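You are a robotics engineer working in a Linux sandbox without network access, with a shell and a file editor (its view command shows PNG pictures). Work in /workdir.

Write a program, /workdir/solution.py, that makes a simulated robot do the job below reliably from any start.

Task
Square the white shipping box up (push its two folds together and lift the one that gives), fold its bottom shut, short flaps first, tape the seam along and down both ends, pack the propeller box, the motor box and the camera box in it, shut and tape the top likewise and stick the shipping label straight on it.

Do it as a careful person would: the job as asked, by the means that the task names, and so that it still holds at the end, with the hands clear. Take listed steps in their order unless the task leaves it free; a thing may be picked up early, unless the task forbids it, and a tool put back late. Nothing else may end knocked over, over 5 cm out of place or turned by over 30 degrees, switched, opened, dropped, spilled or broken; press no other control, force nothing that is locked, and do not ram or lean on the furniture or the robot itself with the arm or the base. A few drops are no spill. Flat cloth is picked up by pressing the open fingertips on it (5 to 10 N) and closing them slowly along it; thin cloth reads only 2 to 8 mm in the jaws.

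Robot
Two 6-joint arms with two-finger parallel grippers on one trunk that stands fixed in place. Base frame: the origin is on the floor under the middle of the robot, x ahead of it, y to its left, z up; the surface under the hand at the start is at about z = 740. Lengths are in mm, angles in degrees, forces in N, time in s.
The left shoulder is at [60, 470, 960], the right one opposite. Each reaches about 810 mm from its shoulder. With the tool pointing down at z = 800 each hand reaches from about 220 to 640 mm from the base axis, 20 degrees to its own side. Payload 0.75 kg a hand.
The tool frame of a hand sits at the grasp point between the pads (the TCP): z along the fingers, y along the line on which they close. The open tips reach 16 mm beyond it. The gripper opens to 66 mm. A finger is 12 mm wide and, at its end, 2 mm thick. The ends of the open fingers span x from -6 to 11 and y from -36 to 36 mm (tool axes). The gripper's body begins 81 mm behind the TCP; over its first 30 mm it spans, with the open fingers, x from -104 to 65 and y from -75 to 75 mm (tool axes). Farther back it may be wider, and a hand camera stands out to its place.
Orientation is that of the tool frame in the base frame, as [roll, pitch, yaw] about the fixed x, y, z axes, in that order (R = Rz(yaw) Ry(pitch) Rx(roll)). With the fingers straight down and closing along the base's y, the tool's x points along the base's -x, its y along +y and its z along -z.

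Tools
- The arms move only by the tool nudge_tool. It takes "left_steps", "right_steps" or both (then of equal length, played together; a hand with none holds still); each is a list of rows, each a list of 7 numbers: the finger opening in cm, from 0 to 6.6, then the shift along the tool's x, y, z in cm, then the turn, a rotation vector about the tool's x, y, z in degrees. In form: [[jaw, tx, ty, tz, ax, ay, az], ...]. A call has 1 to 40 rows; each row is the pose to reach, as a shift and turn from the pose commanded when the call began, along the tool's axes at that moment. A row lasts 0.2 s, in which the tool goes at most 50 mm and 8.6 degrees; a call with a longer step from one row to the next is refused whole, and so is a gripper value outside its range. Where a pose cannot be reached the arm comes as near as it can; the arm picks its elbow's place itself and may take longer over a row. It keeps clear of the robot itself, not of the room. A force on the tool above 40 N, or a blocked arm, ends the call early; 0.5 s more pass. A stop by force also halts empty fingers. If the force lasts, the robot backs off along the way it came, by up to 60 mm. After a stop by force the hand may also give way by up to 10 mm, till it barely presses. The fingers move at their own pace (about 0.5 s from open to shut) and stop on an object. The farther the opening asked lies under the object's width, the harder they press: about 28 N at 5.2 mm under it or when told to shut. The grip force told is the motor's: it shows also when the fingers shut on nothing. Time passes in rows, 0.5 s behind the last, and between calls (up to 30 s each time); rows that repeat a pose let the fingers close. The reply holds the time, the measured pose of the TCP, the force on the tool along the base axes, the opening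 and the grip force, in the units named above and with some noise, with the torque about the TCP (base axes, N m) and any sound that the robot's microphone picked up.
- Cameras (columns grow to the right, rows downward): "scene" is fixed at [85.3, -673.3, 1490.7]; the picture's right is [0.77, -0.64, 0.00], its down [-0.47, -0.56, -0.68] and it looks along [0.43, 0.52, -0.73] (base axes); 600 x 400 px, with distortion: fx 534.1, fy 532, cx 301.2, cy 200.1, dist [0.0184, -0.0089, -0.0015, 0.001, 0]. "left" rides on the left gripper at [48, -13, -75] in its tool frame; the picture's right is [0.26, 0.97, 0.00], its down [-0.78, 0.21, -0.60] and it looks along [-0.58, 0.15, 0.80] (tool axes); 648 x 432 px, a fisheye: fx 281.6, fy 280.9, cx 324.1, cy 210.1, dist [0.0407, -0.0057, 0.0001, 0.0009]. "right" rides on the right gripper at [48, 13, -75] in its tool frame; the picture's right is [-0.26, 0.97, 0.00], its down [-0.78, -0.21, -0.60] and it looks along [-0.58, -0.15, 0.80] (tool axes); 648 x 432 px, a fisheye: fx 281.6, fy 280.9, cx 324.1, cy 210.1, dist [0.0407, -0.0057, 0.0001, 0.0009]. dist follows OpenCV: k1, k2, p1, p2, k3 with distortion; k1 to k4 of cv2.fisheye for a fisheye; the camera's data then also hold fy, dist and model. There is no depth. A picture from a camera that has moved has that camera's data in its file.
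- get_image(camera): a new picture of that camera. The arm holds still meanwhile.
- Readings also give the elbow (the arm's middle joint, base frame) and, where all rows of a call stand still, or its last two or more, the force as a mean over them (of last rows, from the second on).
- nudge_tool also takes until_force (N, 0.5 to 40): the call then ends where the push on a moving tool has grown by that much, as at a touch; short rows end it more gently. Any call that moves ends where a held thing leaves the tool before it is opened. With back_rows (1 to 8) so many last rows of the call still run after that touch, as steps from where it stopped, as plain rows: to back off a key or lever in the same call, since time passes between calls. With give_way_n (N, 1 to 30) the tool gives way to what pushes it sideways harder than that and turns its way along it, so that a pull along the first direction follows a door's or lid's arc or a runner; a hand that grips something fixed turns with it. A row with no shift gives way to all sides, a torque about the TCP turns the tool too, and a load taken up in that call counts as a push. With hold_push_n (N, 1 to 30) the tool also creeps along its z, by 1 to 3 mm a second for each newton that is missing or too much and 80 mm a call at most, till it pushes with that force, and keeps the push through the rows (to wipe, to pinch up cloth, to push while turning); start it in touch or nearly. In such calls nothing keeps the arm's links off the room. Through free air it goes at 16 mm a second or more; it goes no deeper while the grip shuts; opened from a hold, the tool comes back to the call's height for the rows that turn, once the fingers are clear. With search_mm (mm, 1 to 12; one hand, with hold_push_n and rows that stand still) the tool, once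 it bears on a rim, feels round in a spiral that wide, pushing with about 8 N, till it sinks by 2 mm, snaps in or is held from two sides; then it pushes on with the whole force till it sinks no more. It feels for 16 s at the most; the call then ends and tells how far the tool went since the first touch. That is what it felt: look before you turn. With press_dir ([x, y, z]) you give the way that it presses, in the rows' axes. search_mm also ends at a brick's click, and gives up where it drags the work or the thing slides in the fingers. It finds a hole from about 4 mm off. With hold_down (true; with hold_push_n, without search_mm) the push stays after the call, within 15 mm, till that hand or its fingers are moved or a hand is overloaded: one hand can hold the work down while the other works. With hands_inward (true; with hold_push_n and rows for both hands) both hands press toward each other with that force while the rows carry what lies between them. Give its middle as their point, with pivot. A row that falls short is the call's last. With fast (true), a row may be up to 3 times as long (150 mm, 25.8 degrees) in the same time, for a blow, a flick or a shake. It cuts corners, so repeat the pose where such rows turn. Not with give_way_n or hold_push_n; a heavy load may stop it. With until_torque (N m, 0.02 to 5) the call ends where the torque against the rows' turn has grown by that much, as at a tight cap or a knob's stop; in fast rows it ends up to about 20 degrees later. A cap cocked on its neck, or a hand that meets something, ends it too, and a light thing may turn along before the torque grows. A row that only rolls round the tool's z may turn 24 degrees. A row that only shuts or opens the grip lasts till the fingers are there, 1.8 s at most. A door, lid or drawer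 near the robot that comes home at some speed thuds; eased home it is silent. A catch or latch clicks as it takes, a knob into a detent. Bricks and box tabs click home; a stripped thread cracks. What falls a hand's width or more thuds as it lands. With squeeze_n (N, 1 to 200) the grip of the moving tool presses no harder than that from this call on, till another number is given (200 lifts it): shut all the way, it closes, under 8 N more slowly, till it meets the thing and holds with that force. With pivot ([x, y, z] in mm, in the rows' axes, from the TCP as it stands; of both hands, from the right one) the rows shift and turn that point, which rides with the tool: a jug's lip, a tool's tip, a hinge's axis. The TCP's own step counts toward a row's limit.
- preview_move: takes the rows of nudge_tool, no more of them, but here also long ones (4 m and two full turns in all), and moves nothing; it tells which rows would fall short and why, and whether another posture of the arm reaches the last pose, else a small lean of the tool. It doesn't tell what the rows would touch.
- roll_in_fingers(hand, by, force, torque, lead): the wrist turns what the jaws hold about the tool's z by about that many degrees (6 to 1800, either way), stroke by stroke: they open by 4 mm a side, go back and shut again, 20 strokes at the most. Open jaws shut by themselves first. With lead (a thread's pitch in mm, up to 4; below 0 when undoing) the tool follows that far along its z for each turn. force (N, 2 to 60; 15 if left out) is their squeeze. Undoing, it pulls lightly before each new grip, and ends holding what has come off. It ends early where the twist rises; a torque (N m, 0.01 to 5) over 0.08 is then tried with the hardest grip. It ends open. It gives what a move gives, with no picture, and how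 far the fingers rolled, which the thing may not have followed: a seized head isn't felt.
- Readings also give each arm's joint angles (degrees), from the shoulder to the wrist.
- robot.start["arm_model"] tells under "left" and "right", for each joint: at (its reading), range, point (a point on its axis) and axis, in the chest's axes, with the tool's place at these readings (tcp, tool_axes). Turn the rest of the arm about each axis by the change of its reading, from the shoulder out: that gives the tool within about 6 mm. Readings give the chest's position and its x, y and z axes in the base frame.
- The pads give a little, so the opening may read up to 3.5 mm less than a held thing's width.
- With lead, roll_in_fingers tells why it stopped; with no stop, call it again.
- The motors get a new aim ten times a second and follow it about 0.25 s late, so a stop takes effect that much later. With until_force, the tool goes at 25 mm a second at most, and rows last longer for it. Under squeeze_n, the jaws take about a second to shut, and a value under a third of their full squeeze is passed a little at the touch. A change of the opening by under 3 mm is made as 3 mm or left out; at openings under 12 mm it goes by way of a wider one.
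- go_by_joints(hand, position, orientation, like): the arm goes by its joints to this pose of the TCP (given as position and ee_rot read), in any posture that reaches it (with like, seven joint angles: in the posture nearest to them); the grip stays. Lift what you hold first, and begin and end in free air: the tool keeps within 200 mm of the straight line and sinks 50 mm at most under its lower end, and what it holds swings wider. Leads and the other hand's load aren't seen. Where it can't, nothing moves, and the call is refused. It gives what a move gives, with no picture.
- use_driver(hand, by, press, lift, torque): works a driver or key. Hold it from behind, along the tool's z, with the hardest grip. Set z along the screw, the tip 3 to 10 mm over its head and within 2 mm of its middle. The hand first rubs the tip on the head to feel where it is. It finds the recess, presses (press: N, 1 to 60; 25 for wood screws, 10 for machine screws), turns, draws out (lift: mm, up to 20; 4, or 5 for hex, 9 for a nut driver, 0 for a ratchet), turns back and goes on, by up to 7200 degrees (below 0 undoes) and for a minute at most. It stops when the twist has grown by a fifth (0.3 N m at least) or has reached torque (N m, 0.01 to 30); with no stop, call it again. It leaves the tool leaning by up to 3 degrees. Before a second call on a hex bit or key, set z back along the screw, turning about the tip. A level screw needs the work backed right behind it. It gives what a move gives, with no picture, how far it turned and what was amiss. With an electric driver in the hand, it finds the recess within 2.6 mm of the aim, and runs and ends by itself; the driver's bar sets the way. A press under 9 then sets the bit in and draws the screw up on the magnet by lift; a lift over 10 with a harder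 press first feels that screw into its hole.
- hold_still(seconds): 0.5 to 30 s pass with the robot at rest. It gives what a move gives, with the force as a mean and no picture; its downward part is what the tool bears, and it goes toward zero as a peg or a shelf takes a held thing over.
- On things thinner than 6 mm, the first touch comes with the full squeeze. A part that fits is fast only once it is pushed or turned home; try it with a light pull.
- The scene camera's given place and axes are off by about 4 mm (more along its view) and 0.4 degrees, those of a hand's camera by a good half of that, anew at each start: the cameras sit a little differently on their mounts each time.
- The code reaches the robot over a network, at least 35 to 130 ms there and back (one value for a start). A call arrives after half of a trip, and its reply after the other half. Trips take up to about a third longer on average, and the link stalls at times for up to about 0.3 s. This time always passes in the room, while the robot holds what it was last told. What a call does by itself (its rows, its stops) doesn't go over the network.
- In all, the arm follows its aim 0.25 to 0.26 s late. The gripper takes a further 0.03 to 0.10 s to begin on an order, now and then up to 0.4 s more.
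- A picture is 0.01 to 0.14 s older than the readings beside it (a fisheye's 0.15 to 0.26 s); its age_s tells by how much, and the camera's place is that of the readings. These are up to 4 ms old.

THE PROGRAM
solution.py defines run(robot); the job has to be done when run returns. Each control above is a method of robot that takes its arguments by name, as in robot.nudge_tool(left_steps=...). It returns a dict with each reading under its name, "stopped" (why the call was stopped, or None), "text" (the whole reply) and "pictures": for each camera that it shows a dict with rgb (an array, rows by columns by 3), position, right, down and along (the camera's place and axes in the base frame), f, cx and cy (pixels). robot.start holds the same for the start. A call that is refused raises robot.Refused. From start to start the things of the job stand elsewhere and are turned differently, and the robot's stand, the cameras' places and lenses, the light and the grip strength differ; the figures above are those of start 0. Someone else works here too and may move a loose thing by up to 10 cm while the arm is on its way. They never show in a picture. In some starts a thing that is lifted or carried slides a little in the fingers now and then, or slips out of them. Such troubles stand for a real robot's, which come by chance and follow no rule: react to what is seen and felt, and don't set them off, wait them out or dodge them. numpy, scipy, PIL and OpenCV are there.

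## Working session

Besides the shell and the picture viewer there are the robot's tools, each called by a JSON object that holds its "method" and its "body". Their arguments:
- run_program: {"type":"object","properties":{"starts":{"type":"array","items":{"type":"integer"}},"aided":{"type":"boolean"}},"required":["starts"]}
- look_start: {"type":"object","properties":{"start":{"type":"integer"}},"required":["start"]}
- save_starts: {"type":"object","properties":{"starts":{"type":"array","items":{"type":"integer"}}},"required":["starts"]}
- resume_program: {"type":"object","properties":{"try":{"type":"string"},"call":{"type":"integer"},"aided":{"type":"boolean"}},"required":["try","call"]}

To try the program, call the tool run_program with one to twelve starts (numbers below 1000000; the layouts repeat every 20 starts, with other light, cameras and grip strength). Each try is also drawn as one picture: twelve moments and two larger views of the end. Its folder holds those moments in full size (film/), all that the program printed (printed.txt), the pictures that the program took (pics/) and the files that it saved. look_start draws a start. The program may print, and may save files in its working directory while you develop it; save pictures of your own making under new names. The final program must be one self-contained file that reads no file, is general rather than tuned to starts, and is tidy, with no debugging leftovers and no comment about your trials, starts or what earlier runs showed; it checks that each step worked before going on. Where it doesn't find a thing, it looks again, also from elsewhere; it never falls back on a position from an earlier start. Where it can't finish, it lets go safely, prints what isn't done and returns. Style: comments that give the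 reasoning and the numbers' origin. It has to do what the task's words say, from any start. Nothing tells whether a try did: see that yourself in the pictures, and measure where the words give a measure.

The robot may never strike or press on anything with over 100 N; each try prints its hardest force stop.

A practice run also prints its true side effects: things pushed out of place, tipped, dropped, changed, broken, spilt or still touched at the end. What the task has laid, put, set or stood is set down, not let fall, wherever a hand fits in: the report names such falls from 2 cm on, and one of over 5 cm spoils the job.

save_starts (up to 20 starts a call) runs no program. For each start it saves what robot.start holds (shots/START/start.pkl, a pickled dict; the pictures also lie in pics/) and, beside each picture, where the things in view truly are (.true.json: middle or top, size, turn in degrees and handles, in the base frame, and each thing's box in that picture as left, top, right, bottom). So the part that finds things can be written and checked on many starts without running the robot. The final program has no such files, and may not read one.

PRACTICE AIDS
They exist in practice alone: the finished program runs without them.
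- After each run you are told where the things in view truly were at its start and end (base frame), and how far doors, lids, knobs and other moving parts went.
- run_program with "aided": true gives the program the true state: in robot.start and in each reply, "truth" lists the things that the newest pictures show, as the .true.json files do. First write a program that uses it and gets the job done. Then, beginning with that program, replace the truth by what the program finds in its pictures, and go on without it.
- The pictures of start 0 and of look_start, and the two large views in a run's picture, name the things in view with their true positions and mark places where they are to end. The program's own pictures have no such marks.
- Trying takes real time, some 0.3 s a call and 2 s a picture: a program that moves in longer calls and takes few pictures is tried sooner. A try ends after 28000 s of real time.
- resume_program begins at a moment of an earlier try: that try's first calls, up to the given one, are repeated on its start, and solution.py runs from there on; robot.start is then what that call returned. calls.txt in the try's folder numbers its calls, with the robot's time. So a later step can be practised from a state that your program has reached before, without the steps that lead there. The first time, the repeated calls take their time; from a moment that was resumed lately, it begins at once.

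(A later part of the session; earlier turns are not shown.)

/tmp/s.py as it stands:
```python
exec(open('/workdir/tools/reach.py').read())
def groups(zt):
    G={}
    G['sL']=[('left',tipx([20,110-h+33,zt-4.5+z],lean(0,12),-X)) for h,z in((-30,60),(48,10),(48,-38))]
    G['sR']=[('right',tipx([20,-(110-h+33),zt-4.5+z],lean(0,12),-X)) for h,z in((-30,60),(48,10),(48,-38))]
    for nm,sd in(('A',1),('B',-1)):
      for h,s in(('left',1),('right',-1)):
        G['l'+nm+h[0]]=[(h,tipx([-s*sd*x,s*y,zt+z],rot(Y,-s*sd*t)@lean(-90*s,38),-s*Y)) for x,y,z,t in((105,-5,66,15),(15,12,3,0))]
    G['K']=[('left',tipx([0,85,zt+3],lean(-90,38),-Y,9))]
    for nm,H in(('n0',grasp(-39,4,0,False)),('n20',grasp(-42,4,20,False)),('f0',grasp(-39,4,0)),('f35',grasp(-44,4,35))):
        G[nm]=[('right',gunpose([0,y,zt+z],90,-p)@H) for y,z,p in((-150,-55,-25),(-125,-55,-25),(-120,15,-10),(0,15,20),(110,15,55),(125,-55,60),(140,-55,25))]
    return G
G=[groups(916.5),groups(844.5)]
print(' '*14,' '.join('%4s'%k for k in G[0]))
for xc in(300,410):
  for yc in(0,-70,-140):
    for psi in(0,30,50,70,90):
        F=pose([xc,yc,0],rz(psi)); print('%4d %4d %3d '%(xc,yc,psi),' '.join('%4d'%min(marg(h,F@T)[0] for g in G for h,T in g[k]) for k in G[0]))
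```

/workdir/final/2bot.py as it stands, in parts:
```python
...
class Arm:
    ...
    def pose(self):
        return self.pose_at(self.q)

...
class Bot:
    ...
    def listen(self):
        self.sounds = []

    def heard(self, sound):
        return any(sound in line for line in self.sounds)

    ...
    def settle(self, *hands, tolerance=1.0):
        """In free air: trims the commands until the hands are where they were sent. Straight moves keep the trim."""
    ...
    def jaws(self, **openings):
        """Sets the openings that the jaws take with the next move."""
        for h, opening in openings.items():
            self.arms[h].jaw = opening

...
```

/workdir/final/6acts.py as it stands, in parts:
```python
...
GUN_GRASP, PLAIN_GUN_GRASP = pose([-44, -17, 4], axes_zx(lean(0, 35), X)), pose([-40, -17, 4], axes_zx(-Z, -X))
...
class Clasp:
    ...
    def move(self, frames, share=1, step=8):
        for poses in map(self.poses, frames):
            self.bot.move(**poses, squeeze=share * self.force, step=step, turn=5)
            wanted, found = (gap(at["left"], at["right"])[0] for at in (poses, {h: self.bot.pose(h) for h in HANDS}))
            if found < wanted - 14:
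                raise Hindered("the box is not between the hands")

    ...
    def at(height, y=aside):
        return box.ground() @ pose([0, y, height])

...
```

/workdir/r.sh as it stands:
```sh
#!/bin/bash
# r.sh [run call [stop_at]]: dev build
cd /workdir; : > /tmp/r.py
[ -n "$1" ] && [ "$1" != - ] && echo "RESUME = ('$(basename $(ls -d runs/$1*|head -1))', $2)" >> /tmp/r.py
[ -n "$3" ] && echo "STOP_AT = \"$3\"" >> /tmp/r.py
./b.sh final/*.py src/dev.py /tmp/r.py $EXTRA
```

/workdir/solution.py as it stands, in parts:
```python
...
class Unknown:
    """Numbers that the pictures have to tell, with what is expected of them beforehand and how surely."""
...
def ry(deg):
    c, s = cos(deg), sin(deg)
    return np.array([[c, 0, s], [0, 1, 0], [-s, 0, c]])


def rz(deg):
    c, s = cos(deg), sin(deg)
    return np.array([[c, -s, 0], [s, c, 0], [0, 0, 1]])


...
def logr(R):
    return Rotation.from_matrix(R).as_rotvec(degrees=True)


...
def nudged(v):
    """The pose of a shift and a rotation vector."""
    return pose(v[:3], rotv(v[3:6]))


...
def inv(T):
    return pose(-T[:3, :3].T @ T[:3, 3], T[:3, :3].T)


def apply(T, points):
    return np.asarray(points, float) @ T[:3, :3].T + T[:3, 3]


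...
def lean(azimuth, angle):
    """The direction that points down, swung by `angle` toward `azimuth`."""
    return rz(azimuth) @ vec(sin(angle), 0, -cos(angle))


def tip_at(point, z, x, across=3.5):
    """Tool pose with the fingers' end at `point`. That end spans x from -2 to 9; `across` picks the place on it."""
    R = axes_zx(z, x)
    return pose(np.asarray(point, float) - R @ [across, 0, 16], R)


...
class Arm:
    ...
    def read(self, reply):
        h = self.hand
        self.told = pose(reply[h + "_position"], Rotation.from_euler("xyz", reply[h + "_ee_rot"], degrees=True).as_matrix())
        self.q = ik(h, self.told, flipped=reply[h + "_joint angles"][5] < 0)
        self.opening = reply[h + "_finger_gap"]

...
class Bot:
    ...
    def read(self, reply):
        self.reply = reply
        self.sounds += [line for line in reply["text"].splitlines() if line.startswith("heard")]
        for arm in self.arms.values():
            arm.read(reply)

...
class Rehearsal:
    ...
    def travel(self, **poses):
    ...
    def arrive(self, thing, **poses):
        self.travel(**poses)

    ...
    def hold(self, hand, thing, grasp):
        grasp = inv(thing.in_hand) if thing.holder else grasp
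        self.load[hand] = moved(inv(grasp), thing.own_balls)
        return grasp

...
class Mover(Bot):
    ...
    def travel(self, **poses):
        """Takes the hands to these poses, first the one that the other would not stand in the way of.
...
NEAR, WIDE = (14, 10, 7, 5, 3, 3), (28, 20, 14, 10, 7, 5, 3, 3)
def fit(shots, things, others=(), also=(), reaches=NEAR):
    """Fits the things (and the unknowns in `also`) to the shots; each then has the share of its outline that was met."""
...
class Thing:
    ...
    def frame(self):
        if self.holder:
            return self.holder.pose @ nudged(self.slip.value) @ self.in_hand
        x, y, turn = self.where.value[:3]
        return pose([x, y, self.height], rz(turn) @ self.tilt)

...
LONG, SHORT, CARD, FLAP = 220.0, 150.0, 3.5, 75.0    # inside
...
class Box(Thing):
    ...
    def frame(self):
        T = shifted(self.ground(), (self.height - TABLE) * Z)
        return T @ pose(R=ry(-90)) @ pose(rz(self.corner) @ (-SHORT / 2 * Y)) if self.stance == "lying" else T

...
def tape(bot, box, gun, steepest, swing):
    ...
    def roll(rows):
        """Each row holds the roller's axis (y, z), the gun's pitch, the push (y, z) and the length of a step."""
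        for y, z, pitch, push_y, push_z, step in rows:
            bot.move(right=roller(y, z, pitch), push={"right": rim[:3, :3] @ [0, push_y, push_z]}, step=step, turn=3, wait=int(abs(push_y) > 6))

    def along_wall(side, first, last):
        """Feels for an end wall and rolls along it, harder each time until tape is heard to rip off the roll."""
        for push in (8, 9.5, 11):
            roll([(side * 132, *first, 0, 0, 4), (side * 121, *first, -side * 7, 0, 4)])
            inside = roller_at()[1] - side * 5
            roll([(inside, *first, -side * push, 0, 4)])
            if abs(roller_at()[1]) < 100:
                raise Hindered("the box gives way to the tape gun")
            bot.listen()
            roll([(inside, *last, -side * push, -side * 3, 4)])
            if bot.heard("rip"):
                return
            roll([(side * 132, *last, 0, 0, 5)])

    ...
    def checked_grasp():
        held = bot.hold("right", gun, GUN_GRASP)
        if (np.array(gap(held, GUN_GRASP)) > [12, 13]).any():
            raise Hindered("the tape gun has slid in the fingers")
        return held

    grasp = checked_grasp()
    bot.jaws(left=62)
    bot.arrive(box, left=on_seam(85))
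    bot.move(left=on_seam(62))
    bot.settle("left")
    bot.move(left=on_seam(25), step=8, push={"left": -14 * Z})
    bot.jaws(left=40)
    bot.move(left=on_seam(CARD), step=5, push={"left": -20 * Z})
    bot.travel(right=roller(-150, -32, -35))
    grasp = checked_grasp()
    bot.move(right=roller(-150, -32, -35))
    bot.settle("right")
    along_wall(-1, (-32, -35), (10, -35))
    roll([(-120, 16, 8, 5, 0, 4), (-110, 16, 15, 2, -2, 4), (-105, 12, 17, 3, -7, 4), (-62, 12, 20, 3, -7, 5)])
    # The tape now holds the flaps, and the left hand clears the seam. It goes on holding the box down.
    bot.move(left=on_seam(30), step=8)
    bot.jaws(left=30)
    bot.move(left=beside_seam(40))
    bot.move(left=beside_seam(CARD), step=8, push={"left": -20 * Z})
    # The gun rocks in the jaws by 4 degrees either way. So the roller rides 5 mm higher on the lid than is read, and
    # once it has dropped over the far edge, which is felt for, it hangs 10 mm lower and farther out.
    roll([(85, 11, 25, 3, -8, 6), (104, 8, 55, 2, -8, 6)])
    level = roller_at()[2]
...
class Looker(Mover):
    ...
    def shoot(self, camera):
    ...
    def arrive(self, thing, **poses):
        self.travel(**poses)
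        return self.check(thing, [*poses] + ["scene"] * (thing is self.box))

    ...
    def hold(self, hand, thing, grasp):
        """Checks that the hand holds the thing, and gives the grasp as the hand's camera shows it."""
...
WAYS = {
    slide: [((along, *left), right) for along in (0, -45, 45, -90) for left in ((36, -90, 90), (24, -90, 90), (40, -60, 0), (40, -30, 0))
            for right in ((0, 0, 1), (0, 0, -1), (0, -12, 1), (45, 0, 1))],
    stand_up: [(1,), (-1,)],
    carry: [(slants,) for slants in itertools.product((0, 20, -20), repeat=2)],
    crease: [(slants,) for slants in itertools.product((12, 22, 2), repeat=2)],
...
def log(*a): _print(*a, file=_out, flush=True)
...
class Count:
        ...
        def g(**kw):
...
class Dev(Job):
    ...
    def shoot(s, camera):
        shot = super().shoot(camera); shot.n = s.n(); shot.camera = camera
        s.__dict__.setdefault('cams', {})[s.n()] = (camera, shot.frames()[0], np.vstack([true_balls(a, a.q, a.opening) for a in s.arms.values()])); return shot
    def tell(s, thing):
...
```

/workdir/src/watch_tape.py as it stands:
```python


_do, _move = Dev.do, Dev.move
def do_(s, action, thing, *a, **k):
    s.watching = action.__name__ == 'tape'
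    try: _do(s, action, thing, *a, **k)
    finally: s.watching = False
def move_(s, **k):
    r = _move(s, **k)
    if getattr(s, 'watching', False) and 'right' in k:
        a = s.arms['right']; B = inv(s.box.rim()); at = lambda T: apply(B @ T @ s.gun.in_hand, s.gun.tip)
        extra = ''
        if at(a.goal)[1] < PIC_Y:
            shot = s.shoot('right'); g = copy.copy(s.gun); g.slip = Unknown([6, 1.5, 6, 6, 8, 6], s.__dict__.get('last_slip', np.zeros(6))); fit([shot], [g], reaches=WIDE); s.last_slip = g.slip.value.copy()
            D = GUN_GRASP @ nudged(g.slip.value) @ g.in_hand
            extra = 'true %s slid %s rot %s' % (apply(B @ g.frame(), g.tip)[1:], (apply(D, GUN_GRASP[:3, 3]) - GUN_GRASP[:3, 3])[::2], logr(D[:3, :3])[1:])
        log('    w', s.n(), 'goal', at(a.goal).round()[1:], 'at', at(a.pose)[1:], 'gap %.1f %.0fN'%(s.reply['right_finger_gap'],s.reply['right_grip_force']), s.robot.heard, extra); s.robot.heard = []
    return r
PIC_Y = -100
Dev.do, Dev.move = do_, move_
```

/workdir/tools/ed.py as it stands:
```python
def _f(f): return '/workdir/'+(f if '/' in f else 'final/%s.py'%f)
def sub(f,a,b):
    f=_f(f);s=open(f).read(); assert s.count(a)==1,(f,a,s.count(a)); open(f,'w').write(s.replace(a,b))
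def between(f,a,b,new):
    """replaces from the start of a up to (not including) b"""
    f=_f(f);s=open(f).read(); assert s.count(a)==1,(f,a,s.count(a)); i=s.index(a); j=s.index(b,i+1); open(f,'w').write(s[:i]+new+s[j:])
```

View /workdir/v/m.png

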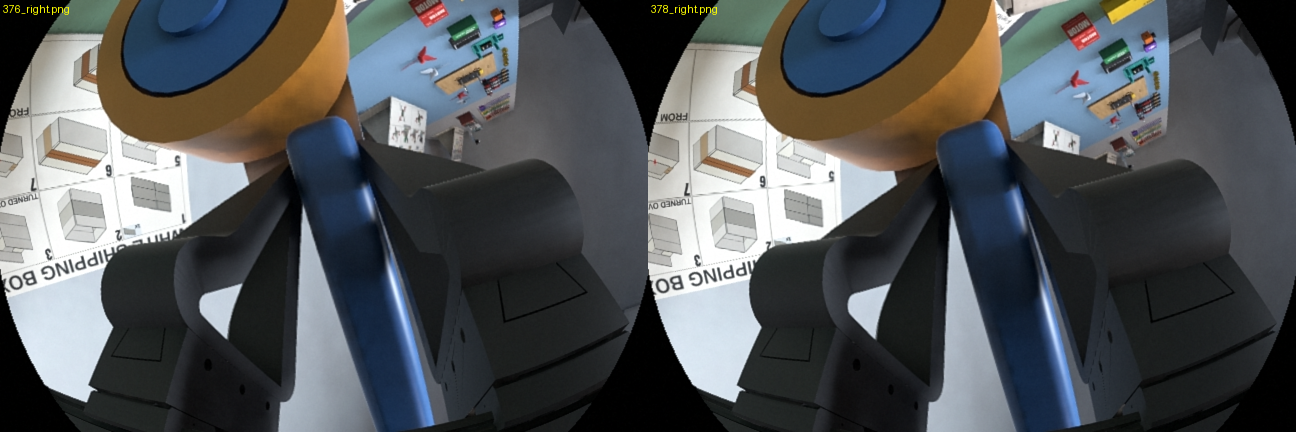

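```bash
cd /workdir; cp final_bak18/6acts.py final/6acts.py; cat > src/scan_stick.py <<'EOF'

TRIALS = [('wall', -52, -10, 0, 0), ('wall', -27, -10, 3, 0), ('wall', -3, -10, -3, 0), ('top', -88, 11, 0, 0), ('top', -63, 11, 4, 0), ('top', -38, 11, -4, 0), ('top', -13, 11, 0, 12), ('top', 12, 11, 0, -12)]
_tape = tape
def tape(bot, box, gun, steepest, swing):
    if not isinstance(bot, Dev): return _tape(bot, box, gun, steepest, swing)
    rim = box.rim()
    def roller(y, z, pitch, R=np.eye(3), x=0):
        return rim @ pose([x, y, z], R @ np.column_stack([-Z, -Y, -X]) @ rz(pitch)) @ pose(-gun.tip) @ grasp
    def on_seam(height):
        return rim @ tip_at([0, 85, height], lean(-90, 38), Y, -2)
    last = [np.zeros(6)]
    def true():
        shot = bot.shoot('right'); g = copy.copy(gun); g.slip = Unknown([6, 1.5, 6, 6, 8, 6], last[0]); fit([shot], [g], reaches=WIDE); last[0] = g.slip.value.copy()
        T = inv(rim) @ g.frame(); D = GUN_GRASP @ nudged(g.slip.value) @ g.in_hand; t = bot.robot.truth.get('blue tape gun')
        return 'true %s axis %s rot %s gap %.1f | gun %s tilt %s off %s' % (apply(T, g.tip), np.degrees(T[1:3, 2]), logr(D[:3, :3]), bot.reply['right_finger_gap'], t['yaw'], t['tilt'], g.frame()[:3, 3] - t['centre'])
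    grasp = bot.hold("right", gun, GUN_GRASP)
    bot.jaws(left=62)
    bot.arrive(box, left=on_seam(85))
    bot.move(left=on_seam(62))
    bot.settle("left")
    bot.move(left=on_seam(25), step=8, push={"left": -14 * Z})
    bot.jaws(left=40)
    bot.move(left=on_seam(CARD), step=5, push={"left": -20 * Z})
    bot.shoot('scene'); log(bot.tell(box), rim[:3, 0])
    bot.travel(right=roller(-150, -42, -10))
    for where, s, pitch, tilt, x in TRIALS:
        grasp = bot.hold("right", gun, GUN_GRASP); last[0] = np.zeros(6)
        if where == 'wall': at = lambda d: roller(-130 - d, s, pitch, rz(tilt), x); n = rim[:3, 1]
        else: at = lambda d: roller(s, 19 + d, pitch, ry(tilt), x); n = -Z
        if where == 'top': bot.move(right=[roller(-170, 60, 5), at(40)] if s < -80 else at(40), step=12)
        bot.move(right=at(8), step=10); bot.settle('right')
        log('TRIAL', where, s, pitch, tilt, x, true())
        for push in range(2, 15):
            bot.listen()
            bot.move(right=at(0), push={"right": n * push}, step=2, wait=2)
            d = (bot.pose('right') - at(0))[:3, 3] @ n
            if bot.heard('rip') or push == 14:
                log('   push', push, 'in by %.1f' % d, bot.robot.heard, true()); break
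        bot.move(right=at(115), step=6)
        log('   heard', bot.robot.heard); bot.robot.heard = []
    raise SystemExit
WAYS[tape] = WAYS[_tape]
EOF
EXTRA="src/scan_stick.py" ./r.sh 145_start44 290 "turn the box over"; sed -i 's/^MAX_H *= *7/MAX_H = 1/' solution.py; sed -n 1,158p final/2bot.py
```

```text
built 2608


# A joint comes to rest short of its command: by its friction in the way it last turned, and by what its soft
# drive yields to a torque. Both were measured on the arms (degrees; degrees per N m).
FRICTION = vec(0.15, 0.5, 0.42, 0.19, 0.26, 0.2)
FRICTION_PER_NM = vec(0, 0.088, 0, 0, 0, 0)
YIELD_PER_NM = vec(0.3, 0.205, 0.085, 0.54, 0.25, 1.1)
OPEN, FINGERTIP = 66.0, vec(3.5, 0, 16)


def joint_torques(points, axes, at, force, last=5):
    """Torques (N m) that a force at a point puts on the joints up to `last`."""
    torques = np.einsum("ij,ij->i", np.cross(at - points, force), axes) / 1000
    torques[last + 1:] = 0
    return torques


class Arm:
    """One arm. `q` are its joints as read; poses are true ones, corrected by the errors that the pictures showed."""

    def __init__(self, hand):
        self.hand = hand
        # Zero errors of the six joints, then the shift and the tilt of the arm's foot (it dips a little forward).
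        self.errors = Unknown([1, 1, 1, 3, 3, 3, 4, 4, 3, 0.3, 0.3], [0] * 9 + [0.1, 0.4])
        self.q = self.told = self.opening = self.cmd = self.goal = self.held = None
        self.way, self.trim, self.push = np.zeros(6), np.zeros(6), np.zeros(3)
        self.jaw = self.jaw_sent = OPEN

    def read(self, reply):
        h = self.hand
        self.told = pose(reply[h + "_position"], Rotation.from_euler("xyz", reply[h + "_ee_rot"], degrees=True).as_matrix())
        self.q = ik(h, self.told, flipped=reply[h + "_joint angles"][5] < 0)
        self.opening = reply[h + "_finger_gap"]

    def foot(self):
        errors, shoulder = self.errors.value, SHOULDER[self.hand]
        R = rotv([errors[9], errors[10], 0])
        return pose(shoulder + errors[6:9] - R @ shoulder, R)

    def pose_at(self, q):
        return self.foot() @ fk(self.hand, q + self.errors.value[:6])

    def joints_at(self, T):
        return ik(self.hand, inv(self.foot()) @ T) - self.errors.value[:6]

    @property
    def pose(self):
        return self.pose_at(self.q)

    def command(self, q, before, push):
        """The pose to command so that the joints come from `before` to q and press with `push` there."""
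        self.way = np.where(np.abs(q - before) > 0.03, np.sign(q - before), self.way)
        T, points, axes = chain(self.hand, q)
        weights = [((points[1] + points[2]) / 2, 0.8, 1), ((points[2] + points[3]) / 2, 0.7, 2), (apply(T, [-12, 0, -110]), 0.9, 5)]
        tip = apply(T, FINGERTIP)
        if self.held:
            weights.append((apply(T @ self.held.in_hand, self.held.middle), self.held.mass, 5))
            tip = apply(T @ self.held.in_hand, self.held.tip)
        torque = sum(joint_torques(points, axes, at, -9.81 * kg * Z, last) for at, kg, last in weights)
        torque -= joint_torques(points, axes, tip, push)
        friction = FRICTION + FRICTION_PER_NM * np.abs(torque)
        return fk(self.hand, q + self.way * friction - YIELD_PER_NM * torque + self.trim)


def subdivide(starts, paths, step, turn):
    """Cuts the hands' paths alike into pieces of at most `step` mm and `turn` degrees."""
    before, rows = dict(starts), {h: [] for h in paths}
    for k in range(len(next(iter(paths.values())))):
        n = max(int(np.ceil(max(np.array(gap(before[h], paths[h][k])) / [step, turn]) - 1e-3)) for h in paths) or 1
        for h in paths:
            rows[h] += [blend(before[h], paths[h][k], (i + 1) / n) for i in range(n)]
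            before[h] = paths[h][k]
    return rows


def as_lists(poses):
    return {h: p if isinstance(p, list) else [p] for h, p in poses.items()}


class Bot:
    """Moves the soft arms to true poses, and presses with them by commanding what the wanted force will bend them."""

    def __init__(self, robot):
        self.robot, self.sounds = robot, []
        self.arms = {h: Arm(h) for h in HANDS}
        self.read(robot.start)

    def read(self, reply):
        self.reply = reply
        self.sounds += [line for line in reply["text"].splitlines() if line.startswith("heard")]
        for arm in self.arms.values():
            arm.read(reply)

    def listen(self):
        self.sounds = []

    def heard(self, sound):
        return any(sound in line for line in self.sounds)

    def take_over(self):
        """Rows count from the commanded poses, which no reading tells and a stop resets: command ones that hold the arms."""
        for h, arm in self.arms.items():
            arm.way, arm.trim = np.zeros(6), np.zeros(6)
            arm.cmd = arm.command(arm.q, arm.q, arm.push)
            try:
                self.read(self.robot.go_by_joints(
                    hand=h, position=arm.cmd[:3, 3].tolist(), like=np.insert(arm.q * MIRROR[h], 2, 0).tolist(),
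                    orientation=Rotation.from_matrix(arm.cmd[:3, :3]).as_euler("xyz", degrees=True).tolist()))
            except self.robot.Refused:
                arm.cmd = arm.told
            arm.goal = arm.pose

    def send(self, commands, wait):
        """Plays commanded poses and then `wait` rows at rest. Gives the reason if the robot stopped on the way."""
        rows = subdivide({h: self.arms[h].cmd for h in commands}, commands, 49, 8.5)
        rows = {h: r + r[-1:] * wait for h, r in rows.items()}
        for first in range(0, len(next(iter(rows.values()))), 40):
            steps = {}
            for h in rows:
                arm, part = self.arms[h], rows[h][first:first + 40]
                shifts = [inv(arm.cmd) @ T for T in part]
                steps[h + "_steps"] = [[arm.jaw / 10, *(D[:3, 3] / 10).tolist(), *logr(D[:3, :3]).tolist()] for D in shifts]
                arm.cmd, arm.jaw_sent = part[-1], arm.jaw
            self.read(self.robot.nudge_tool(**steps))
            stopped = self.reply["stopped"]
            if stopped:
                self.take_over()
                return stopped
        return None

    def follow(self, joint_rows, push=None, squeeze=0, wait=1):
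        """Takes the arms through rows of joint angles. Within three rows they take up a push, and a squeeze toward each other.

        The force is reckoned from the motors, and friction alone can trip its stop: then the rest goes at half speed.
        """
        for _ in range(3):
            commands = {}
            tips = {h: [apply(self.arms[h].pose_at(q), FINGERTIP) for q in rows] for h, rows in joint_rows.items() if squeeze}
            for h, rows in joint_rows.items():
                arm = self.arms[h]
                before, commands[h] = arm.q, []
                for k, q in enumerate(rows):
                    wanted = (push or {}).get(h, np.zeros(3)) + (squeeze and squeeze * unit(tips[other(h)][k] - tips[h][k]))
                    share = min(1.0, (k + 1) / min(3, len(rows)))
                    commands[h].append(arm.command(q, before, arm.push + share * (wanted - arm.push)))
                    before = np.where(np.abs(q - before) > 0.03, q, before)
                arm.goal, arm.push = arm.pose_at(rows[-1]), wanted
            stopped = self.send(commands, wait)
            for arm in self.arms.values():
                if arm.held and arm.opening < arm.held.width - 8:
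                    raise Hindered(f"the {arm.held.name} has left the fingers")
            if not stopped:
                return
            k = np.argmin(sum(np.abs(np.array(rows) - self.arms[h].q).sum(axis=1) for h, rows in joint_rows.items()))
            rest = {h: [self.arms[h].q] + rows[k:] for h, rows in joint_rows.items()}
            joint_rows = {h: [q for a, b in zip(rows, rows[1:]) for q in ((a + b) / 2, b)] for h, rows in rest.items()}
        raise Hindered(stopped)
```

{"method": "resume_program", "body": {"try": "145_start44", "call": 290, "aided": true}}

```text
start 44: the program ran to its end; ended at 768 s after 189 calls; force stops 1, the hardest at 40 N; side effects: parcel back bottom is still touched; parcel front bottom is still touched; parcel gun is still touched; picture: runs/153_start44/film.png
truly, at the start (base frame, mm): white shipping box middle [436.0, -221.0, 742.0], turned -79.0 degrees; propeller box middle [444.0, -9.0, 755.0], turned -91.0 degrees; white shipping box inside top [392.0, -229.0, 818.0], turned -79.0 degrees; motor box middle [323.0, -36.0, 760.0], turned -28.0 degrees; camera box middle [382.0, 144.0, 757.0], turned -2.0 degrees; shipping label middle [527.0, 34.0, 815.0], turned -80.0 degrees; white shipping box back bottom flap middle [376.0, -384.0, 751.0], turned to 0.0 degrees (shut 90.0, open 0.0); white shipping box back wall middle [464.0, -368.0, 751.0], turned to 178.0 degrees (shut 90.0, open 0.0); white shipping box right bottom flap middle [387.0, -418.0, 744.0], turned to -0.0 degrees (shut 90.0, open 0.0); label feeder middle [553.0, 38.0, 777.0], turned -80.0 degrees; white shipping box front bottom flap middle [349.0, -237.0, 742.0], turned to 0.0 degrees (shut 90.0, open 0.0); white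 shipping box right wall middle [470.0, -403.0, 744.0], turned to 2.0 degrees (shut 90.0, open 0.0); white shipping box left bottom flap middle [346.0, -202.0, 748.0], turned to 0.0 degrees (shut 90.0, open 0.0); white shipping box left wall middle [430.0, -186.0, 748.0], turned to 2.0 degrees (shut 90.0, open 0.0); white shipping box back top flap middle [551.0, -352.0, 751.0], turned to 0.0 degrees (shut 90.0, open 0.0); white shipping box right top flap middle [554.0, -387.0, 744.0], turned to -0.0 degrees (shut 90.0, open 0.0)
truly, at the end (base frame, mm): white shipping box middle [330.0, -132.0, 866.0], turned -30.0 degrees; propeller box middle [341.0, 281.0, 755.0], turned 0.0 degrees; white shipping box inside top [369.0, -65.0, 911.0], turned -30.0 degrees; motor box middle [472.0, 280.0, 760.0], turned 0.0 degrees; camera box middle [382.0, 144.0, 757.0], turned -2.0 degrees; shipping label middle [527.0, 34.0, 815.0], turned -80.0 degrees; white shipping box left bottom flap middle [308.0, -31.0, 912.0], turned to 91.5 degrees (shut 90.0, open 0.0); white shipping box left wall middle [276.0, -10.0, 866.0], turned to 87.4 degrees (shut 90.0, open 0.0); blue tape gun middle [377.0, -75.0, 1194.0], turned -31.0 degrees; white shipping box front bottom flap middle [350.0, -99.0, 917.0], turned to 90.3 degrees (shut 90.0, open 0.0); white shipping box back bottom flap middle [395.0, -35.0, 917.0], turned to 90.3 degrees (shut 90.0, open 0.0); white shipping box back wall middle [414.0, -3.0, 866.0], turned to 92.6 degrees (shut 90.0, open 0.0); white shipping box left top flap middle [276.0, -10.0, 781.0], turned to 0.0 degrees (shut 90.0, open 0.0); white shipping box right bottom flap middle [436.0, -103.0, 913.0], turned to 90.3 degrees (shut 90.0, open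 0.0); white shipping box front top flap middle [331.0, -130.0, 778.0], turned to 2.3 degrees (shut 90.0, open 0.0); white shipping box back top flap middle [415.0, -2.0, 778.0], turned to -1.3 degrees (shut 90.0, open 0.0)
truly, parts that move: white shipping box back bottom flap turns from 90 (shut) to 0 (open) degrees: 0 at the start, 0 to 90.3 on the way, 90.3 at the end; white shipping box back wall turns from 90 (shut) to 0 (open) degrees: 178 at the start, 92.6 to 178 on the way, 92.6 at the end; white shipping box right bottom flap turns from 90 (shut) to 0 (open) degrees: -0 at the start, -0 to 90.3 on the way, 90.3 at the end; white shipping box front bottom flap turns from 90 (shut) to 0 (open) degrees: 0 at the start, 0 to 90.3 on the way, 90.3 at the end; white shipping box right wall turns from 90 (shut) to 0 (open) degrees: 2 at the start, 2 to 87.4 on the way, 87.4 at the end; white shipping box left bottom flap turns from 90 (shut) to 0 (open) degrees: 0 at the start, 0 to 91.7 on the way, 91.5 at the end; white shipping box left wall turns from 90 (shut) to 0 (open) degrees: 2 at the start, 2 to 87.4 on the way, 87.4 at the end; white shipping box back top flap turns from 90 (shut) to 0 (open) degrees: 0 at the start, -2.1 to 1 on the way, -1.3 at the end
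```

```bash
cd /workdir; cat runs/153_start44/out.txt | cut -c1-220
```

```text
STEP 290 tape the bottom t=0 cpu=0
  290 pick tape g room 39 ()
  307 tape shippi room 22 (66, 0)
on flaps [373.1 -60.5  59.5  87.4] fl [86. 86. 45. 47.] met 0.68 | off [ 1.2  6.2 -0.5] yaw -31.0 tilt 90 BB=90 BW=93 FB=90 FT=3 LB=92 LW=87 RB=90 [0.5 0.9 0. ]
TRIAL wall -52 -10 0 0 true [  -0.2 -142.7  -55. ] axis [-1.3 -0.3] rot [-1.   1.3  1.7] gap 21.8 | gun 149.0 tilt 90 off [-0.2 -0.3 -3.4]
   push 14 in by 11.2 [] true [   5.  -130.8  -55.1] axis [-1.6  0.1] rot [-0.5  0.8  4.7] gap 22.2 | gun 153.0 tilt 90 off [ 0.5 -0.4 -2.9]
   heard []
TRIAL wall -27 -10 3 0 true [   1.6 -144.2  -29.7] axis [-3.  -0.1] rot [-0.4  0.8  2.4] gap 21.8 | gun 152.0 tilt 90 off [ 0.2  0.2 -3.5]
   push 14 in by 12.3 [] true [   2.1 -131.7  -32.7] axis [-4.9  0.8] rot [-0.6 -0.   5.8] gap 22.6 | gun 162.0 tilt 89 off [ 0.8 -0.  -3.8]
   heard []
  call 364 STOP stopped in row 4 (right hand): the force on the tool passed its limit at 40 N (the readings are from []
TRIAL wall -3 -10 -3 0 true [   0.3 -144.9   -5.4] axis [ 2.9 -0.1] rot [-0.5 -0.3  1.9] gap 21.8 | gun 146.0 tilt 90 off [ 0.1  0.  -3.6]
   push 14 in by 11.7 [] true [   4.4 -129.8   -7.4] axis [ 1.8 -0.1] rot [-0.3 -0.4  4.7] gap 22.2 | gun 147.0 tilt 90 off [ 0.5 -0.3 -3.4]
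   heard []
TRIAL top -88 11 0 0 true [  0.8 -96.6  26.2] axis [-0.5  0.2] rot [-0.3 -0.4  1.9] gap 21.8 | gun -31.0 tilt 90 off [ 0.7 -1.2 -3.1]
   push 13 in by 3.2 ['402:rip'] true [  1.  -94.4  14.6] axis [-0.1  0.4] rot [-0.2 -0.4  1.9] gap 21.8 | gun -33.0 tilt 90 off [ 1.6 -0.9 -2.8]
   heard ['402:rip', '404:snap']
TRIAL top -63 11 4 0 true [  0.5 -70.2  25.8] axis [-0.6  4. ] rot [-0.5 -0.6  1.7] gap 21.8 | gun -48.0 tilt 86 off [ 1.2 -0.7 -1.9]
   push 10 in by 2.4 ['419:rip'] true [ -0.7 -68.7  16.4] axis [-0.3  4.2] rot [-0.5 -0.3  1.5] gap 21.8 | gun -51.0 tilt 86 off [ 0.8 -0.6 -2.6]
   heard ['419:rip', '421:snap']
TRIAL top -38 11 -4 0 true [  0.7 -46.   27.4] axis [ 0.1 -4. ] rot [-0.4 -0.3  1.6] gap 21.8 | gun -12.0 tilt 94 off [ 1.  -1.  -2.3]
   push 9 in by 2.8 ['436:rip'] true [  1.6 -46.3  15.7] axis [ 0.1 -3.8] rot [-0.2 -0.3  1.8] gap 21.8 | gun -13.0 tilt 94 off [ 1.  -1.  -2.9]
   heard ['436:rip', '438:snap']
TRIAL top -13 11 0 12 true [ 13.7 -19.   27.8] axis [-0.1 -0.2] rot [-0.4 -0.3  1.6] gap 21.8 | gun -30.0 tilt 90 off [ 0.9 -1.1 -1.6]
   push 14 in by 1.5 [] true [ 12.6 -18.6  17. ] axis [0.1 0.1] rot [-0.2 -0.3  1.9] gap 21.8 | gun -32.0 tilt 90 off [ 1.6 -0.4 -2.5]
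   heard []
TRIAL top 12 11 0 -12 true [-11.3   7.3  24.1] axis [-0.4 -0.2] rot [-0.6 -0.2  1.3] gap 21.8 | gun -30.0 tilt 90 off [ 0.7 -1.7 -1.5]
   push 7 in by 0.2 ['477:rip'] true [-11.5   8.   15.8] axis [-0.4 -0. ] rot [-0.6 -0.3  1.3] gap 21.8 | gun -31.0 tilt 90 off [ 0.5 -1.4 -1.9]
   heard ['477:rip', '479:snap']
END 479 t=768 cpu=4
```

```bash
cd /workdir; python3 - <<'EOF'
s=open('src/watch_tape.py').read()
s=s.replace("apply(B @ g.frame(), g.tip)[1:]","apply(B @ g.frame(), g.tip)").replace("'at', at(a.pose)[1:]","'at', at(a.pose)")
s=s.replace("        extra = ''\n","        extra = ''\n        if not s.__dict__.get('told'): s.told = 1; s.shoot('scene'); t = s.robot.truth['white shipping box']; log('    box true in rim frame', apply(B, t['centre']), t['yaw'])\n")
s=s.replace("s.watching = action.__name__ == 'tape'","s.watching = action.__name__ == 'tape'; s.told = 0")
open('src/watch_tape.py','w').write(s)
EOF
echo "PIC_Y = -50" > /tmp/y.py
EXTRA="src/watch_tape.py /tmp/y.py" ./r.sh 145_start44 290 "turn the box over"; sed -i 's/^MAX_H *= *7/MAX_H = 1/' solution.py; sed -n '/    def arrive/,$p' final/7look.py
```

```text
built 2588
    def arrive(self, thing, **poses):
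        self.travel(**poses)
        return self.check(thing, [*poses] + ["scene"] * (thing is self.box))

    def check(self, thing, cameras, earlier=()):
        """Checks that a thing is still there, and gives the pictures. A small thing's place is measured anew from them."""
        shots, guess = [*earlier, *map(self.shoot, cameras)], thing.at()
        fit(shots, [guess], self.others(thing))
        far, turned = gap(guess.frame(), thing.frame())
        if thing is self.box:
            # Either sign alone misleads: the hands hide much of the outline, and card in the shade looks as green as the mat.
            suspect = (guess.met < 0.25 or far > 8 or turned > 4) and share(shots, thing.inner_points(), MAT) > 0.04
        else:
            suspect = guess.met < SEEN or far > 15
            thing.become(thing.at() if suspect else guess)
        # An alarm is followed by a better look. If that found the thing in its place, the alarm is not raised again.
        if suspect and all((np.array(gap(T, thing.frame())) > [7, 3]).any() for T in self.doubted):
            self.doubted.append(thing.frame())
            raise Hindered(f"the {thing.name} seems to have been moved")
        return shots

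    def hold(self, hand, thing, grasp):
        """Checks that the hand holds the thing, and gives the grasp as the hand's camera shows it."""
        on_table = not thing.holder
        self.bear(hand, thing, grasp)
        arm, shot = self.arms[hand], self.shoot(hand)
        if thing is self.label:
            # Its glue keeps it from sliding. It shows only its edge to this camera, but the feeder has to be bare.
            left_behind = thing.at()
            fit([shot], [left_behind])
            if left_behind.met > 0.6:
                thing.set_free()
                raise Hindered("the label is still on its feeder")
            return grasp
        for droop in (0, -12, 12, -24, 24):
            thing.slip.expect([0, 0, 0, 0, droop, 0])
            fit([shot], [thing], reaches=WIDE)
            if thing.met > 0.5:
                break
        # What seems to be a shift or turn that the jaws forbid is an error of the camera.
        thing.taken_by(arm, nudged(thing.slip.value * [1, 0, 1, 0, 1, 0] * (thing.met > 0.5)) @ thing.in_hand)
        # If it seems to be sunk into the table, the hand is higher than reckoned and has to set it down lower.
        thing.sunk = thing.height - thing.frame()[2, 3] if on_table else thing.sunk
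        return inv(thing.in_hand)
```

{"method": "resume_program", "body": {"try": "145_start44", "call": 290, "aided": true}}

```text
start 44: the program ran to its end; ended at 640 s after 88 calls; force stops 0; side effects: parcel back bottom is still touched; parcel gun is still touched; picture: runs/154_start44/film.png
truly, at the start (base frame, mm): white shipping box middle [436.0, -221.0, 742.0], turned -79.0 degrees; propeller box middle [444.0, -9.0, 755.0], turned -91.0 degrees; white shipping box inside top [392.0, -229.0, 818.0], turned -79.0 degrees; motor box middle [323.0, -36.0, 760.0], turned -28.0 degrees; camera box middle [382.0, 144.0, 757.0], turned -2.0 degrees; shipping label middle [527.0, 34.0, 815.0], turned -80.0 degrees; white shipping box back bottom flap middle [376.0, -384.0, 751.0], turned to 0.0 degrees (shut 90.0, open 0.0); white shipping box back wall middle [464.0, -368.0, 751.0], turned to 178.0 degrees (shut 90.0, open 0.0); white shipping box right bottom flap middle [387.0, -418.0, 744.0], turned to -0.0 degrees (shut 90.0, open 0.0); label feeder middle [553.0, 38.0, 777.0], turned -80.0 degrees; white shipping box front bottom flap middle [349.0, -237.0, 742.0], turned to 0.0 degrees (shut 90.0, open 0.0); white shipping box right wall middle [470.0, -403.0, 744.0], turned to 2.0 degrees (shut 90.0, open 0.0); white shipping box left bottom flap middle [346.0, -202.0, 748.0], turned to 0.0 degrees (shut 90.0, open 0.0); white shipping box left wall middle [430.0, -186.0, 748.0], turned to 2.0 degrees (shut 90.0, open 0.0); white shipping box back top flap middle [551.0, -352.0, 751.0], turned to 0.0 degrees (shut 90.0, open 0.0); white shipping box right top flap middle [554.0, -387.0, 744.0], turned to -0.0 degrees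 (shut 90.0, open 0.0)
truly, at the end (base frame, mm): white shipping box middle [353.0, -90.0, 866.0], turned -53.0 degrees; propeller box middle [341.0, 281.0, 755.0], turned 0.0 degrees; white shipping box inside top [414.0, -44.0, 911.0], turned -53.0 degrees; motor box middle [472.0, 280.0, 760.0], turned 0.0 degrees; camera box middle [382.0, 144.0, 757.0], turned -2.0 degrees; shipping label middle [527.0, 34.0, 815.0], turned -80.0 degrees; white shipping box left bottom flap middle [371.0, 13.0, 912.0], turned to 91.6 degrees (shut 90.0, open 0.0); white shipping box back bottom flap middle [448.0, -24.0, 917.0], turned to 90.5 degrees (shut 90.0, open 0.0); blue tape gun middle [199.0, 26.0, 1014.0], turned -56.0 degrees; white shipping box front bottom flap middle [377.0, -72.0, 940.0], turned to 53.3 degrees (shut 90.0, open 0.0); white shipping box left wall middle [349.0, 44.0, 866.0], turned to 88.3 degrees (shut 90.0, open 0.0); white shipping box back wall middle [478.0, -2.0, 866.0], turned to 91.7 degrees (shut 90.0, open 0.0); white shipping box right bottom flap middle [460.0, -104.0, 911.0], turned to 92.9 degrees (shut 90.0, open 0.0); white shipping box left top flap middle [349.0, 44.0, 781.0], turned to 0.0 degrees (shut 90.0, open 0.0); white shipping box back top flap middle [478.0, -2.0, 778.0], turned to 0.5 degrees (shut 90.0, open 0.0); white shipping box right wall middle [482.0, -135.0, 866.0], turned to 88.3 degrees (shut 90.0, open 0.0)
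truly, parts that move: white shipping box back bottom flap turns from 90 (shut) to 0 (open) degrees: 0 at the start, 0 to 90.5 on the way, 90.5 at the end; white shipping box back wall turns from 90 (shut) to 0 (open) degrees: 178 at the start, 91.7 to 178 on the way, 91.7 at the end; white shipping box right bottom flap turns from 90 (shut) to 0 (open) degrees: -0 at the start, -0 to 92.9 on the way, 92.9 at the end; white shipping box front bottom flap turns from 90 (shut) to 0 (open) degrees: 0 at the start, 0 to 90.4 on the way, 53.3 at the end; white shipping box right wall turns from 90 (shut) to 0 (open) degrees: 2 at the start, 2 to 88.3 on the way, 88.3 at the end; white shipping box left bottom flap turns from 90 (shut) to 0 (open) degrees: 0 at the start, 0 to 91.7 on the way, 91.6 at the end; white shipping box left wall turns from 90 (shut) to 0 (open) degrees: 2 at the start, 2 to 88.3 on the way, 88.3 at the end; white shipping box back top flap turns from 90 (shut) to 0 (open) degrees: 0 at the start, -1.7 to 1 on the way, 0.5 at the end
While trying to tape the bottom: the box gives way to the tape gun.
```

```bash
cd /workdir; cat runs/154_start44/out.txt | cut -c1-220 | head -32
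```

```text
STEP 290 tape the bottom t=0 cpu=0
  290 pick tape g room 39 ()
  304 tape shippi room 22 (66, 0)
    box true in rim frame [-82.7   1.4 -50. ] -31.0
    w 322 goal [-150.  -42.] at [  -1.4 -149.4  -44.5] gap 21.8 22N [] true [  -1.3 -155.2  -47. ] slid [-0.8 -0.2] rot [1.6 2. ]
    w 325 goal [-132.  -42.] at [   1.1 -131.1  -42.5] gap 21.8 22N [] true [   1.1 -136.7  -45. ] slid [-0.8 -0.2] rot [1.6 1.9]
    w 327 goal [-121.  -42.] at [   3.1 -117.3  -41.7] gap 22.1 21N [] true [   2.9 -130.5  -46.8] slid [-0.6 -0.3] rot [1.4 4.3]
    w 329 goal [-112.  -42.] at [   2.7 -109.7  -42.3] gap 22.8 22N ['328:rip'] true [   2.5 -130.3  -49.8] slid [-0.2 -0.3] rot [1.3 6.7]
    w 331 goal [-112.    0.] at [   4.6 -104.4    6.6] gap 23.3 22N [] true [   1.6 -130.9   -0.5] slid [ 0.1 -0.6] rot [0.3 8.5]
    w 333 goal [-132.    0.] at [   0.5 -130.7    0.9] gap 21.8 22N [] true [  -2.  -139.    -4.6] slid [ 1.8 -0.6] rot [0.6 2.9]
    w 335 goal [-132.  -42.] at [   1.3 -131.5  -41.5] gap 21.8 22N [] true [  -1.3 -139.1  -47.6] slid [ 1.9 -0.6] rot [0.6 2.8]
    w 337 goal [-121.  -42.] at [   1.8 -117.8  -40.7] gap 22.1 22N [] true [  -2.1 -131.3  -48.8] slid [ 2.1 -0.5] rot [0.2 4.7]
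    w 339 goal [-113.  -42.] at [   2.4 -106.   -41.3] gap 23.2 22N [] true [  -2.8 -130.9  -52.8] slid [ 2.5 -0.4] rot [-0.2  8.4]
    w 341 goal [-113.    0.] at [   3.1 -102.3    4.6] gap 23.5 22N [] true [  -7.7 -131.4   -5.3] slid [ 2.6 -0.6] rot [-2.   9.4]
    w 343 goal [-132.    0.] at [   1.6 -132.2    1.5] gap 21.8 22N [] true [  -8.2 -141.5   -7.3] slid [ 4.9 -1.1] rot [-1.8  3.4]
    w 345 goal [-132.  -42.] at [   1.2 -133.   -42.2] gap 21.8 22N [] true [  -8.7 -141.2  -51.5] slid [ 4.7 -0.8] rot [-1.8  3.4]
    w 347 goal [-121.  -42.] at [   2.9 -117.1  -41. ] gap 22.2 22N [] true [  -8.4 -132.2  -52.2] slid [ 4.8 -0.3] rot [-2.1  5.6]
    w 349 goal [-112.  -42.] at [   4.3 -100.9  -41.1] gap 23.8 22N [] true [ -10.5 -132.3  -57.2] slid [ 5.7 -0.2] rot [-3.1 10.8]
    w 351 goal [-112.    0.] at [  4.2 -97.3   5.3] gap 23.9 22N [] true [ -18.4 -133.9   -8.3] slid [ 6.1 -0.7] rot [-5.6 11.9]
    w 353 goal [-132.    0.] at [   1.3 -131.4    0.6] gap 21.8 22N [] true [ -18.8 -141.2  -10.7] slid [ 7.8 -0.5] rot [-4.8  3.8]
    w 355 goal [-120.   16.] at [   3.4 -115.5   18. ] gap 21.8 22N [] true [ -16.  -128.3    8.8] slid [ 8.  -0.7] rot [-4.7  4. ]
    w 357 goal [-110.   16.] at [  -0.8 -114.9   14.6] gap 21.8 22N [] true [ -20.2 -129.1    7.5] slid [ 8.2 -1. ] rot [-4.8  4. ]
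    w 359 goal [-105.   12.] at [  -2.8 -111.     6.8] gap 22.2 22N [] true [ -23.  -130.4    1.9] slid [7.8 0. ] rot [-4.7  5.6]
    w 361 goal [-62.  12.] at [  0.5 -68.9  11.3] gap 24.7 22N [] true [ -33.3 -114.6   17.7] slid [8.7 1.2] rot [-8.3 13.8]
    w 365 goal [85. 11.] at [-2.4 98.8  2.4] gap 21.8 22N ['365:snap'] 
    w 366 goal [104.   8.] at [ -3.1 114.9  -4.5] gap 21.8 22N [] 
    w 367 goal [108.   8.] at [ -3.4 115.3  -3.1] gap 21.8 22N [] 
    w 368 goal [112.   8.] at [ -2.6 119.7  -3.7] gap 21.8 22N [] 
    w 369 goal [116.   8.] at [ -3.2 123.4  -4.2] gap 21.8 23N [] 
    w 370 goal [120.   8.] at [ -2.7 127.2  -4.4] gap 21.8 22N [] 
    w 371 goal [124.   8.] at [ -3.7 132.5  -4.7] gap 21.8 22N [] 
    w 372 goal [128.   8.] at [ -2.6 133.8  -4.2] gap 21.8 22N [] 
```

```bash
cd /workdir; python3 - <<'EOF'
exec(open('/workdir/tools/ed.py').read())
sub('6acts', '''    bot.travel(right=roller(-150, -42, -10))
    grasp = checked_grasp()
    bot.move(right=roller(-150, -42, -10))
    bot.settle("right")
    along_wall(-1, (-42, -10), (0, -5))
    roll([(-120, 16, 8, 5, 0, 4), (-110, 16, 15, 2, -2, 4), (-105, 12, 17, 3, -7, 4), (-62, 12, 20, 3, -7, 5)])
''', '''    bot.travel(right=roller(-150, -32, -35))
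    grasp = checked_grasp()
    bot.move(right=roller(-150, -32, -35))
    bot.settle("right")
    along_wall(-1, (-32, -35), (10, -35))
    roll([(-112, 16, -20, 6, -2, 4), (-104, 15, 0, 3, -4, 4), (-100, 12, 10, 2, -8, 4), (-62, 12, 12, 3, -8, 5)])
''')
sub('6acts', '''            roll([(inside, *last, -side * push, -side * 3, 4)])
''', '''            roll([(inside - side * 8, *last, -side * push, -side * 3, 4)])
''')
EOF
echo "PIC_Y = 200" > /tmp/y.py
EXTRA="src/watch_tape.py /tmp/y.py" ./r.sh 145_start44 290 "turn the box over"; sed -i 's/^MAX_H *= *7/MAX_H = 1/' solution.py
```

```text
built 2588
```

{"method": "resume_program", "body": {"try": "145_start44", "call": 290, "aided": true}}

```text
start 44: the program ran to its end; ended at 643 s after 101 calls; force stops 0; side effects: parcel back bottom is still touched; parcel gun is still touched; picture: runs/155_start44/film.png
truly, at the start (base frame, mm): white shipping box middle [436.0, -221.0, 742.0], turned -79.0 degrees; propeller box middle [444.0, -9.0, 755.0], turned -91.0 degrees; white shipping box inside top [392.0, -229.0, 818.0], turned -79.0 degrees; motor box middle [323.0, -36.0, 760.0], turned -28.0 degrees; camera box middle [382.0, 144.0, 757.0], turned -2.0 degrees; shipping label middle [527.0, 34.0, 815.0], turned -80.0 degrees; white shipping box back bottom flap middle [376.0, -384.0, 751.0], turned to 0.0 degrees (shut 90.0, open 0.0); white shipping box back wall middle [464.0, -368.0, 751.0], turned to 178.0 degrees (shut 90.0, open 0.0); white shipping box right bottom flap middle [387.0, -418.0, 744.0], turned to -0.0 degrees (shut 90.0, open 0.0); label feeder middle [553.0, 38.0, 777.0], turned -80.0 degrees; white shipping box front bottom flap middle [349.0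, -237.0, 742.0], turned to 0.0 degrees (shut 90.0, open 0.0); white shipping box right wall middle [470.0, -403.0, 744.0], turned to 2.0 degrees (shut 90.0, open 0.0); white shipping box left bottom flap middle [346.0, -202.0, 748.0], turned to 0.0 degrees (shut 90.0, open 0.0); white shipping box left wall middle [430.0, -186.0, 748.0], turned to 2.0 degrees (shut 90.0, open 0.0); white shipping box back top flap middle [551.0, -352.0, 751.0], turned to 0.0 degrees (shut 90.0, open 0.0); white shipping box right top flap middle [554.0, -387.0, 744.0], turned to -0.0 degrees (shut 90.0, open 0.0)
truly, at the end (base frame, mm): white shipping box middle [336.0, -129.0, 866.0], turned -33.0 degrees; propeller box middle [341.0, 281.0, 755.0], turned 0.0 degrees; white shipping box inside top [378.0, -65.0, 911.0], turned -33.0 degrees; motor box middle [472.0, 280.0, 760.0], turned 0.0 degrees; camera box middle [382.0, 144.0, 757.0], turned -2.0 degrees; shipping label middle [527.0, 34.0, 815.0], turned -80.0 degrees; white shipping box back bottom flap middle [394.0, -29.0, 917.0], turned to 90.3 degrees (shut 90.0, open 0.0); white shipping box back wall middle [414.0, 3.0, 866.0], turned to 87.6 degrees (shut 90.0, open 0.0); blue tape gun middle [195.0, 29.0, 1001.0], turned -50.0 degrees; white shipping box left bottom flap middle [314.0, -22.0, 912.0], turned to 91.6 degrees (shut 90.0, open 0.0); white shipping box right bottom flap middle [436.0, -105.0, 913.0], turned to 90.1 degrees (shut 90.0, open 0.0); white shipping box front bottom flap middle [350.0, -109.0, 946.0], turned to 39.9 degrees (shut 90.0, open 0.0); white shipping box left wall middle [281.0, -2.0, 866.0], turned to 92.4 degrees (shut 90.0, open 0.0); white shipping box back top flap middle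 [414.0, 3.0, 778.0], turned to 0.3 degrees (shut 90.0, open 0.0); white shipping box right wall middle [469.0, -124.0, 866.0], turned to 92.4 degrees (shut 90.0, open 0.0); white shipping box left top flap middle [281.0, -2.0, 781.0], turned to 0.0 degrees (shut 90.0, open 0.0)
truly, parts that move: white shipping box back bottom flap turns from 90 (shut) to 0 (open) degrees: 0 at the start, 0 to 90.3 on the way, 90.3 at the end; white shipping box back wall turns from 90 (shut) to 0 (open) degrees: 178 at the start, 87.6 to 178 on the way, 87.6 at the end; white shipping box right bottom flap turns from 90 (shut) to 0 (open) degrees: -0 at the start, -0 to 91.6 on the way, 90.1 at the end; white shipping box front bottom flap turns from 90 (shut) to 0 (open) degrees: 0 at the start, 0 to 90.4 on the way, 39.9 at the end; white shipping box right wall turns from 90 (shut) to 0 (open) degrees: 2 at the start, 2 to 92.4 on the way, 92.4 at the end; white shipping box left bottom flap turns from 90 (shut) to 0 (open) degrees: 0 at the start, 0 to 98.8 on the way, 91.6 at the end; white shipping box left wall turns from 90 (shut) to 0 (open) degrees: 2 at the start, 2 to 92.4 on the way, 92.4 at the end; white shipping box back top flap turns from 90 (shut) to 0 (open) degrees: 0 at the start, -1.9 to 1 on the way, 0.3 at the end
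While trying to tape the bottom: the box gives way to the tape gun.
```

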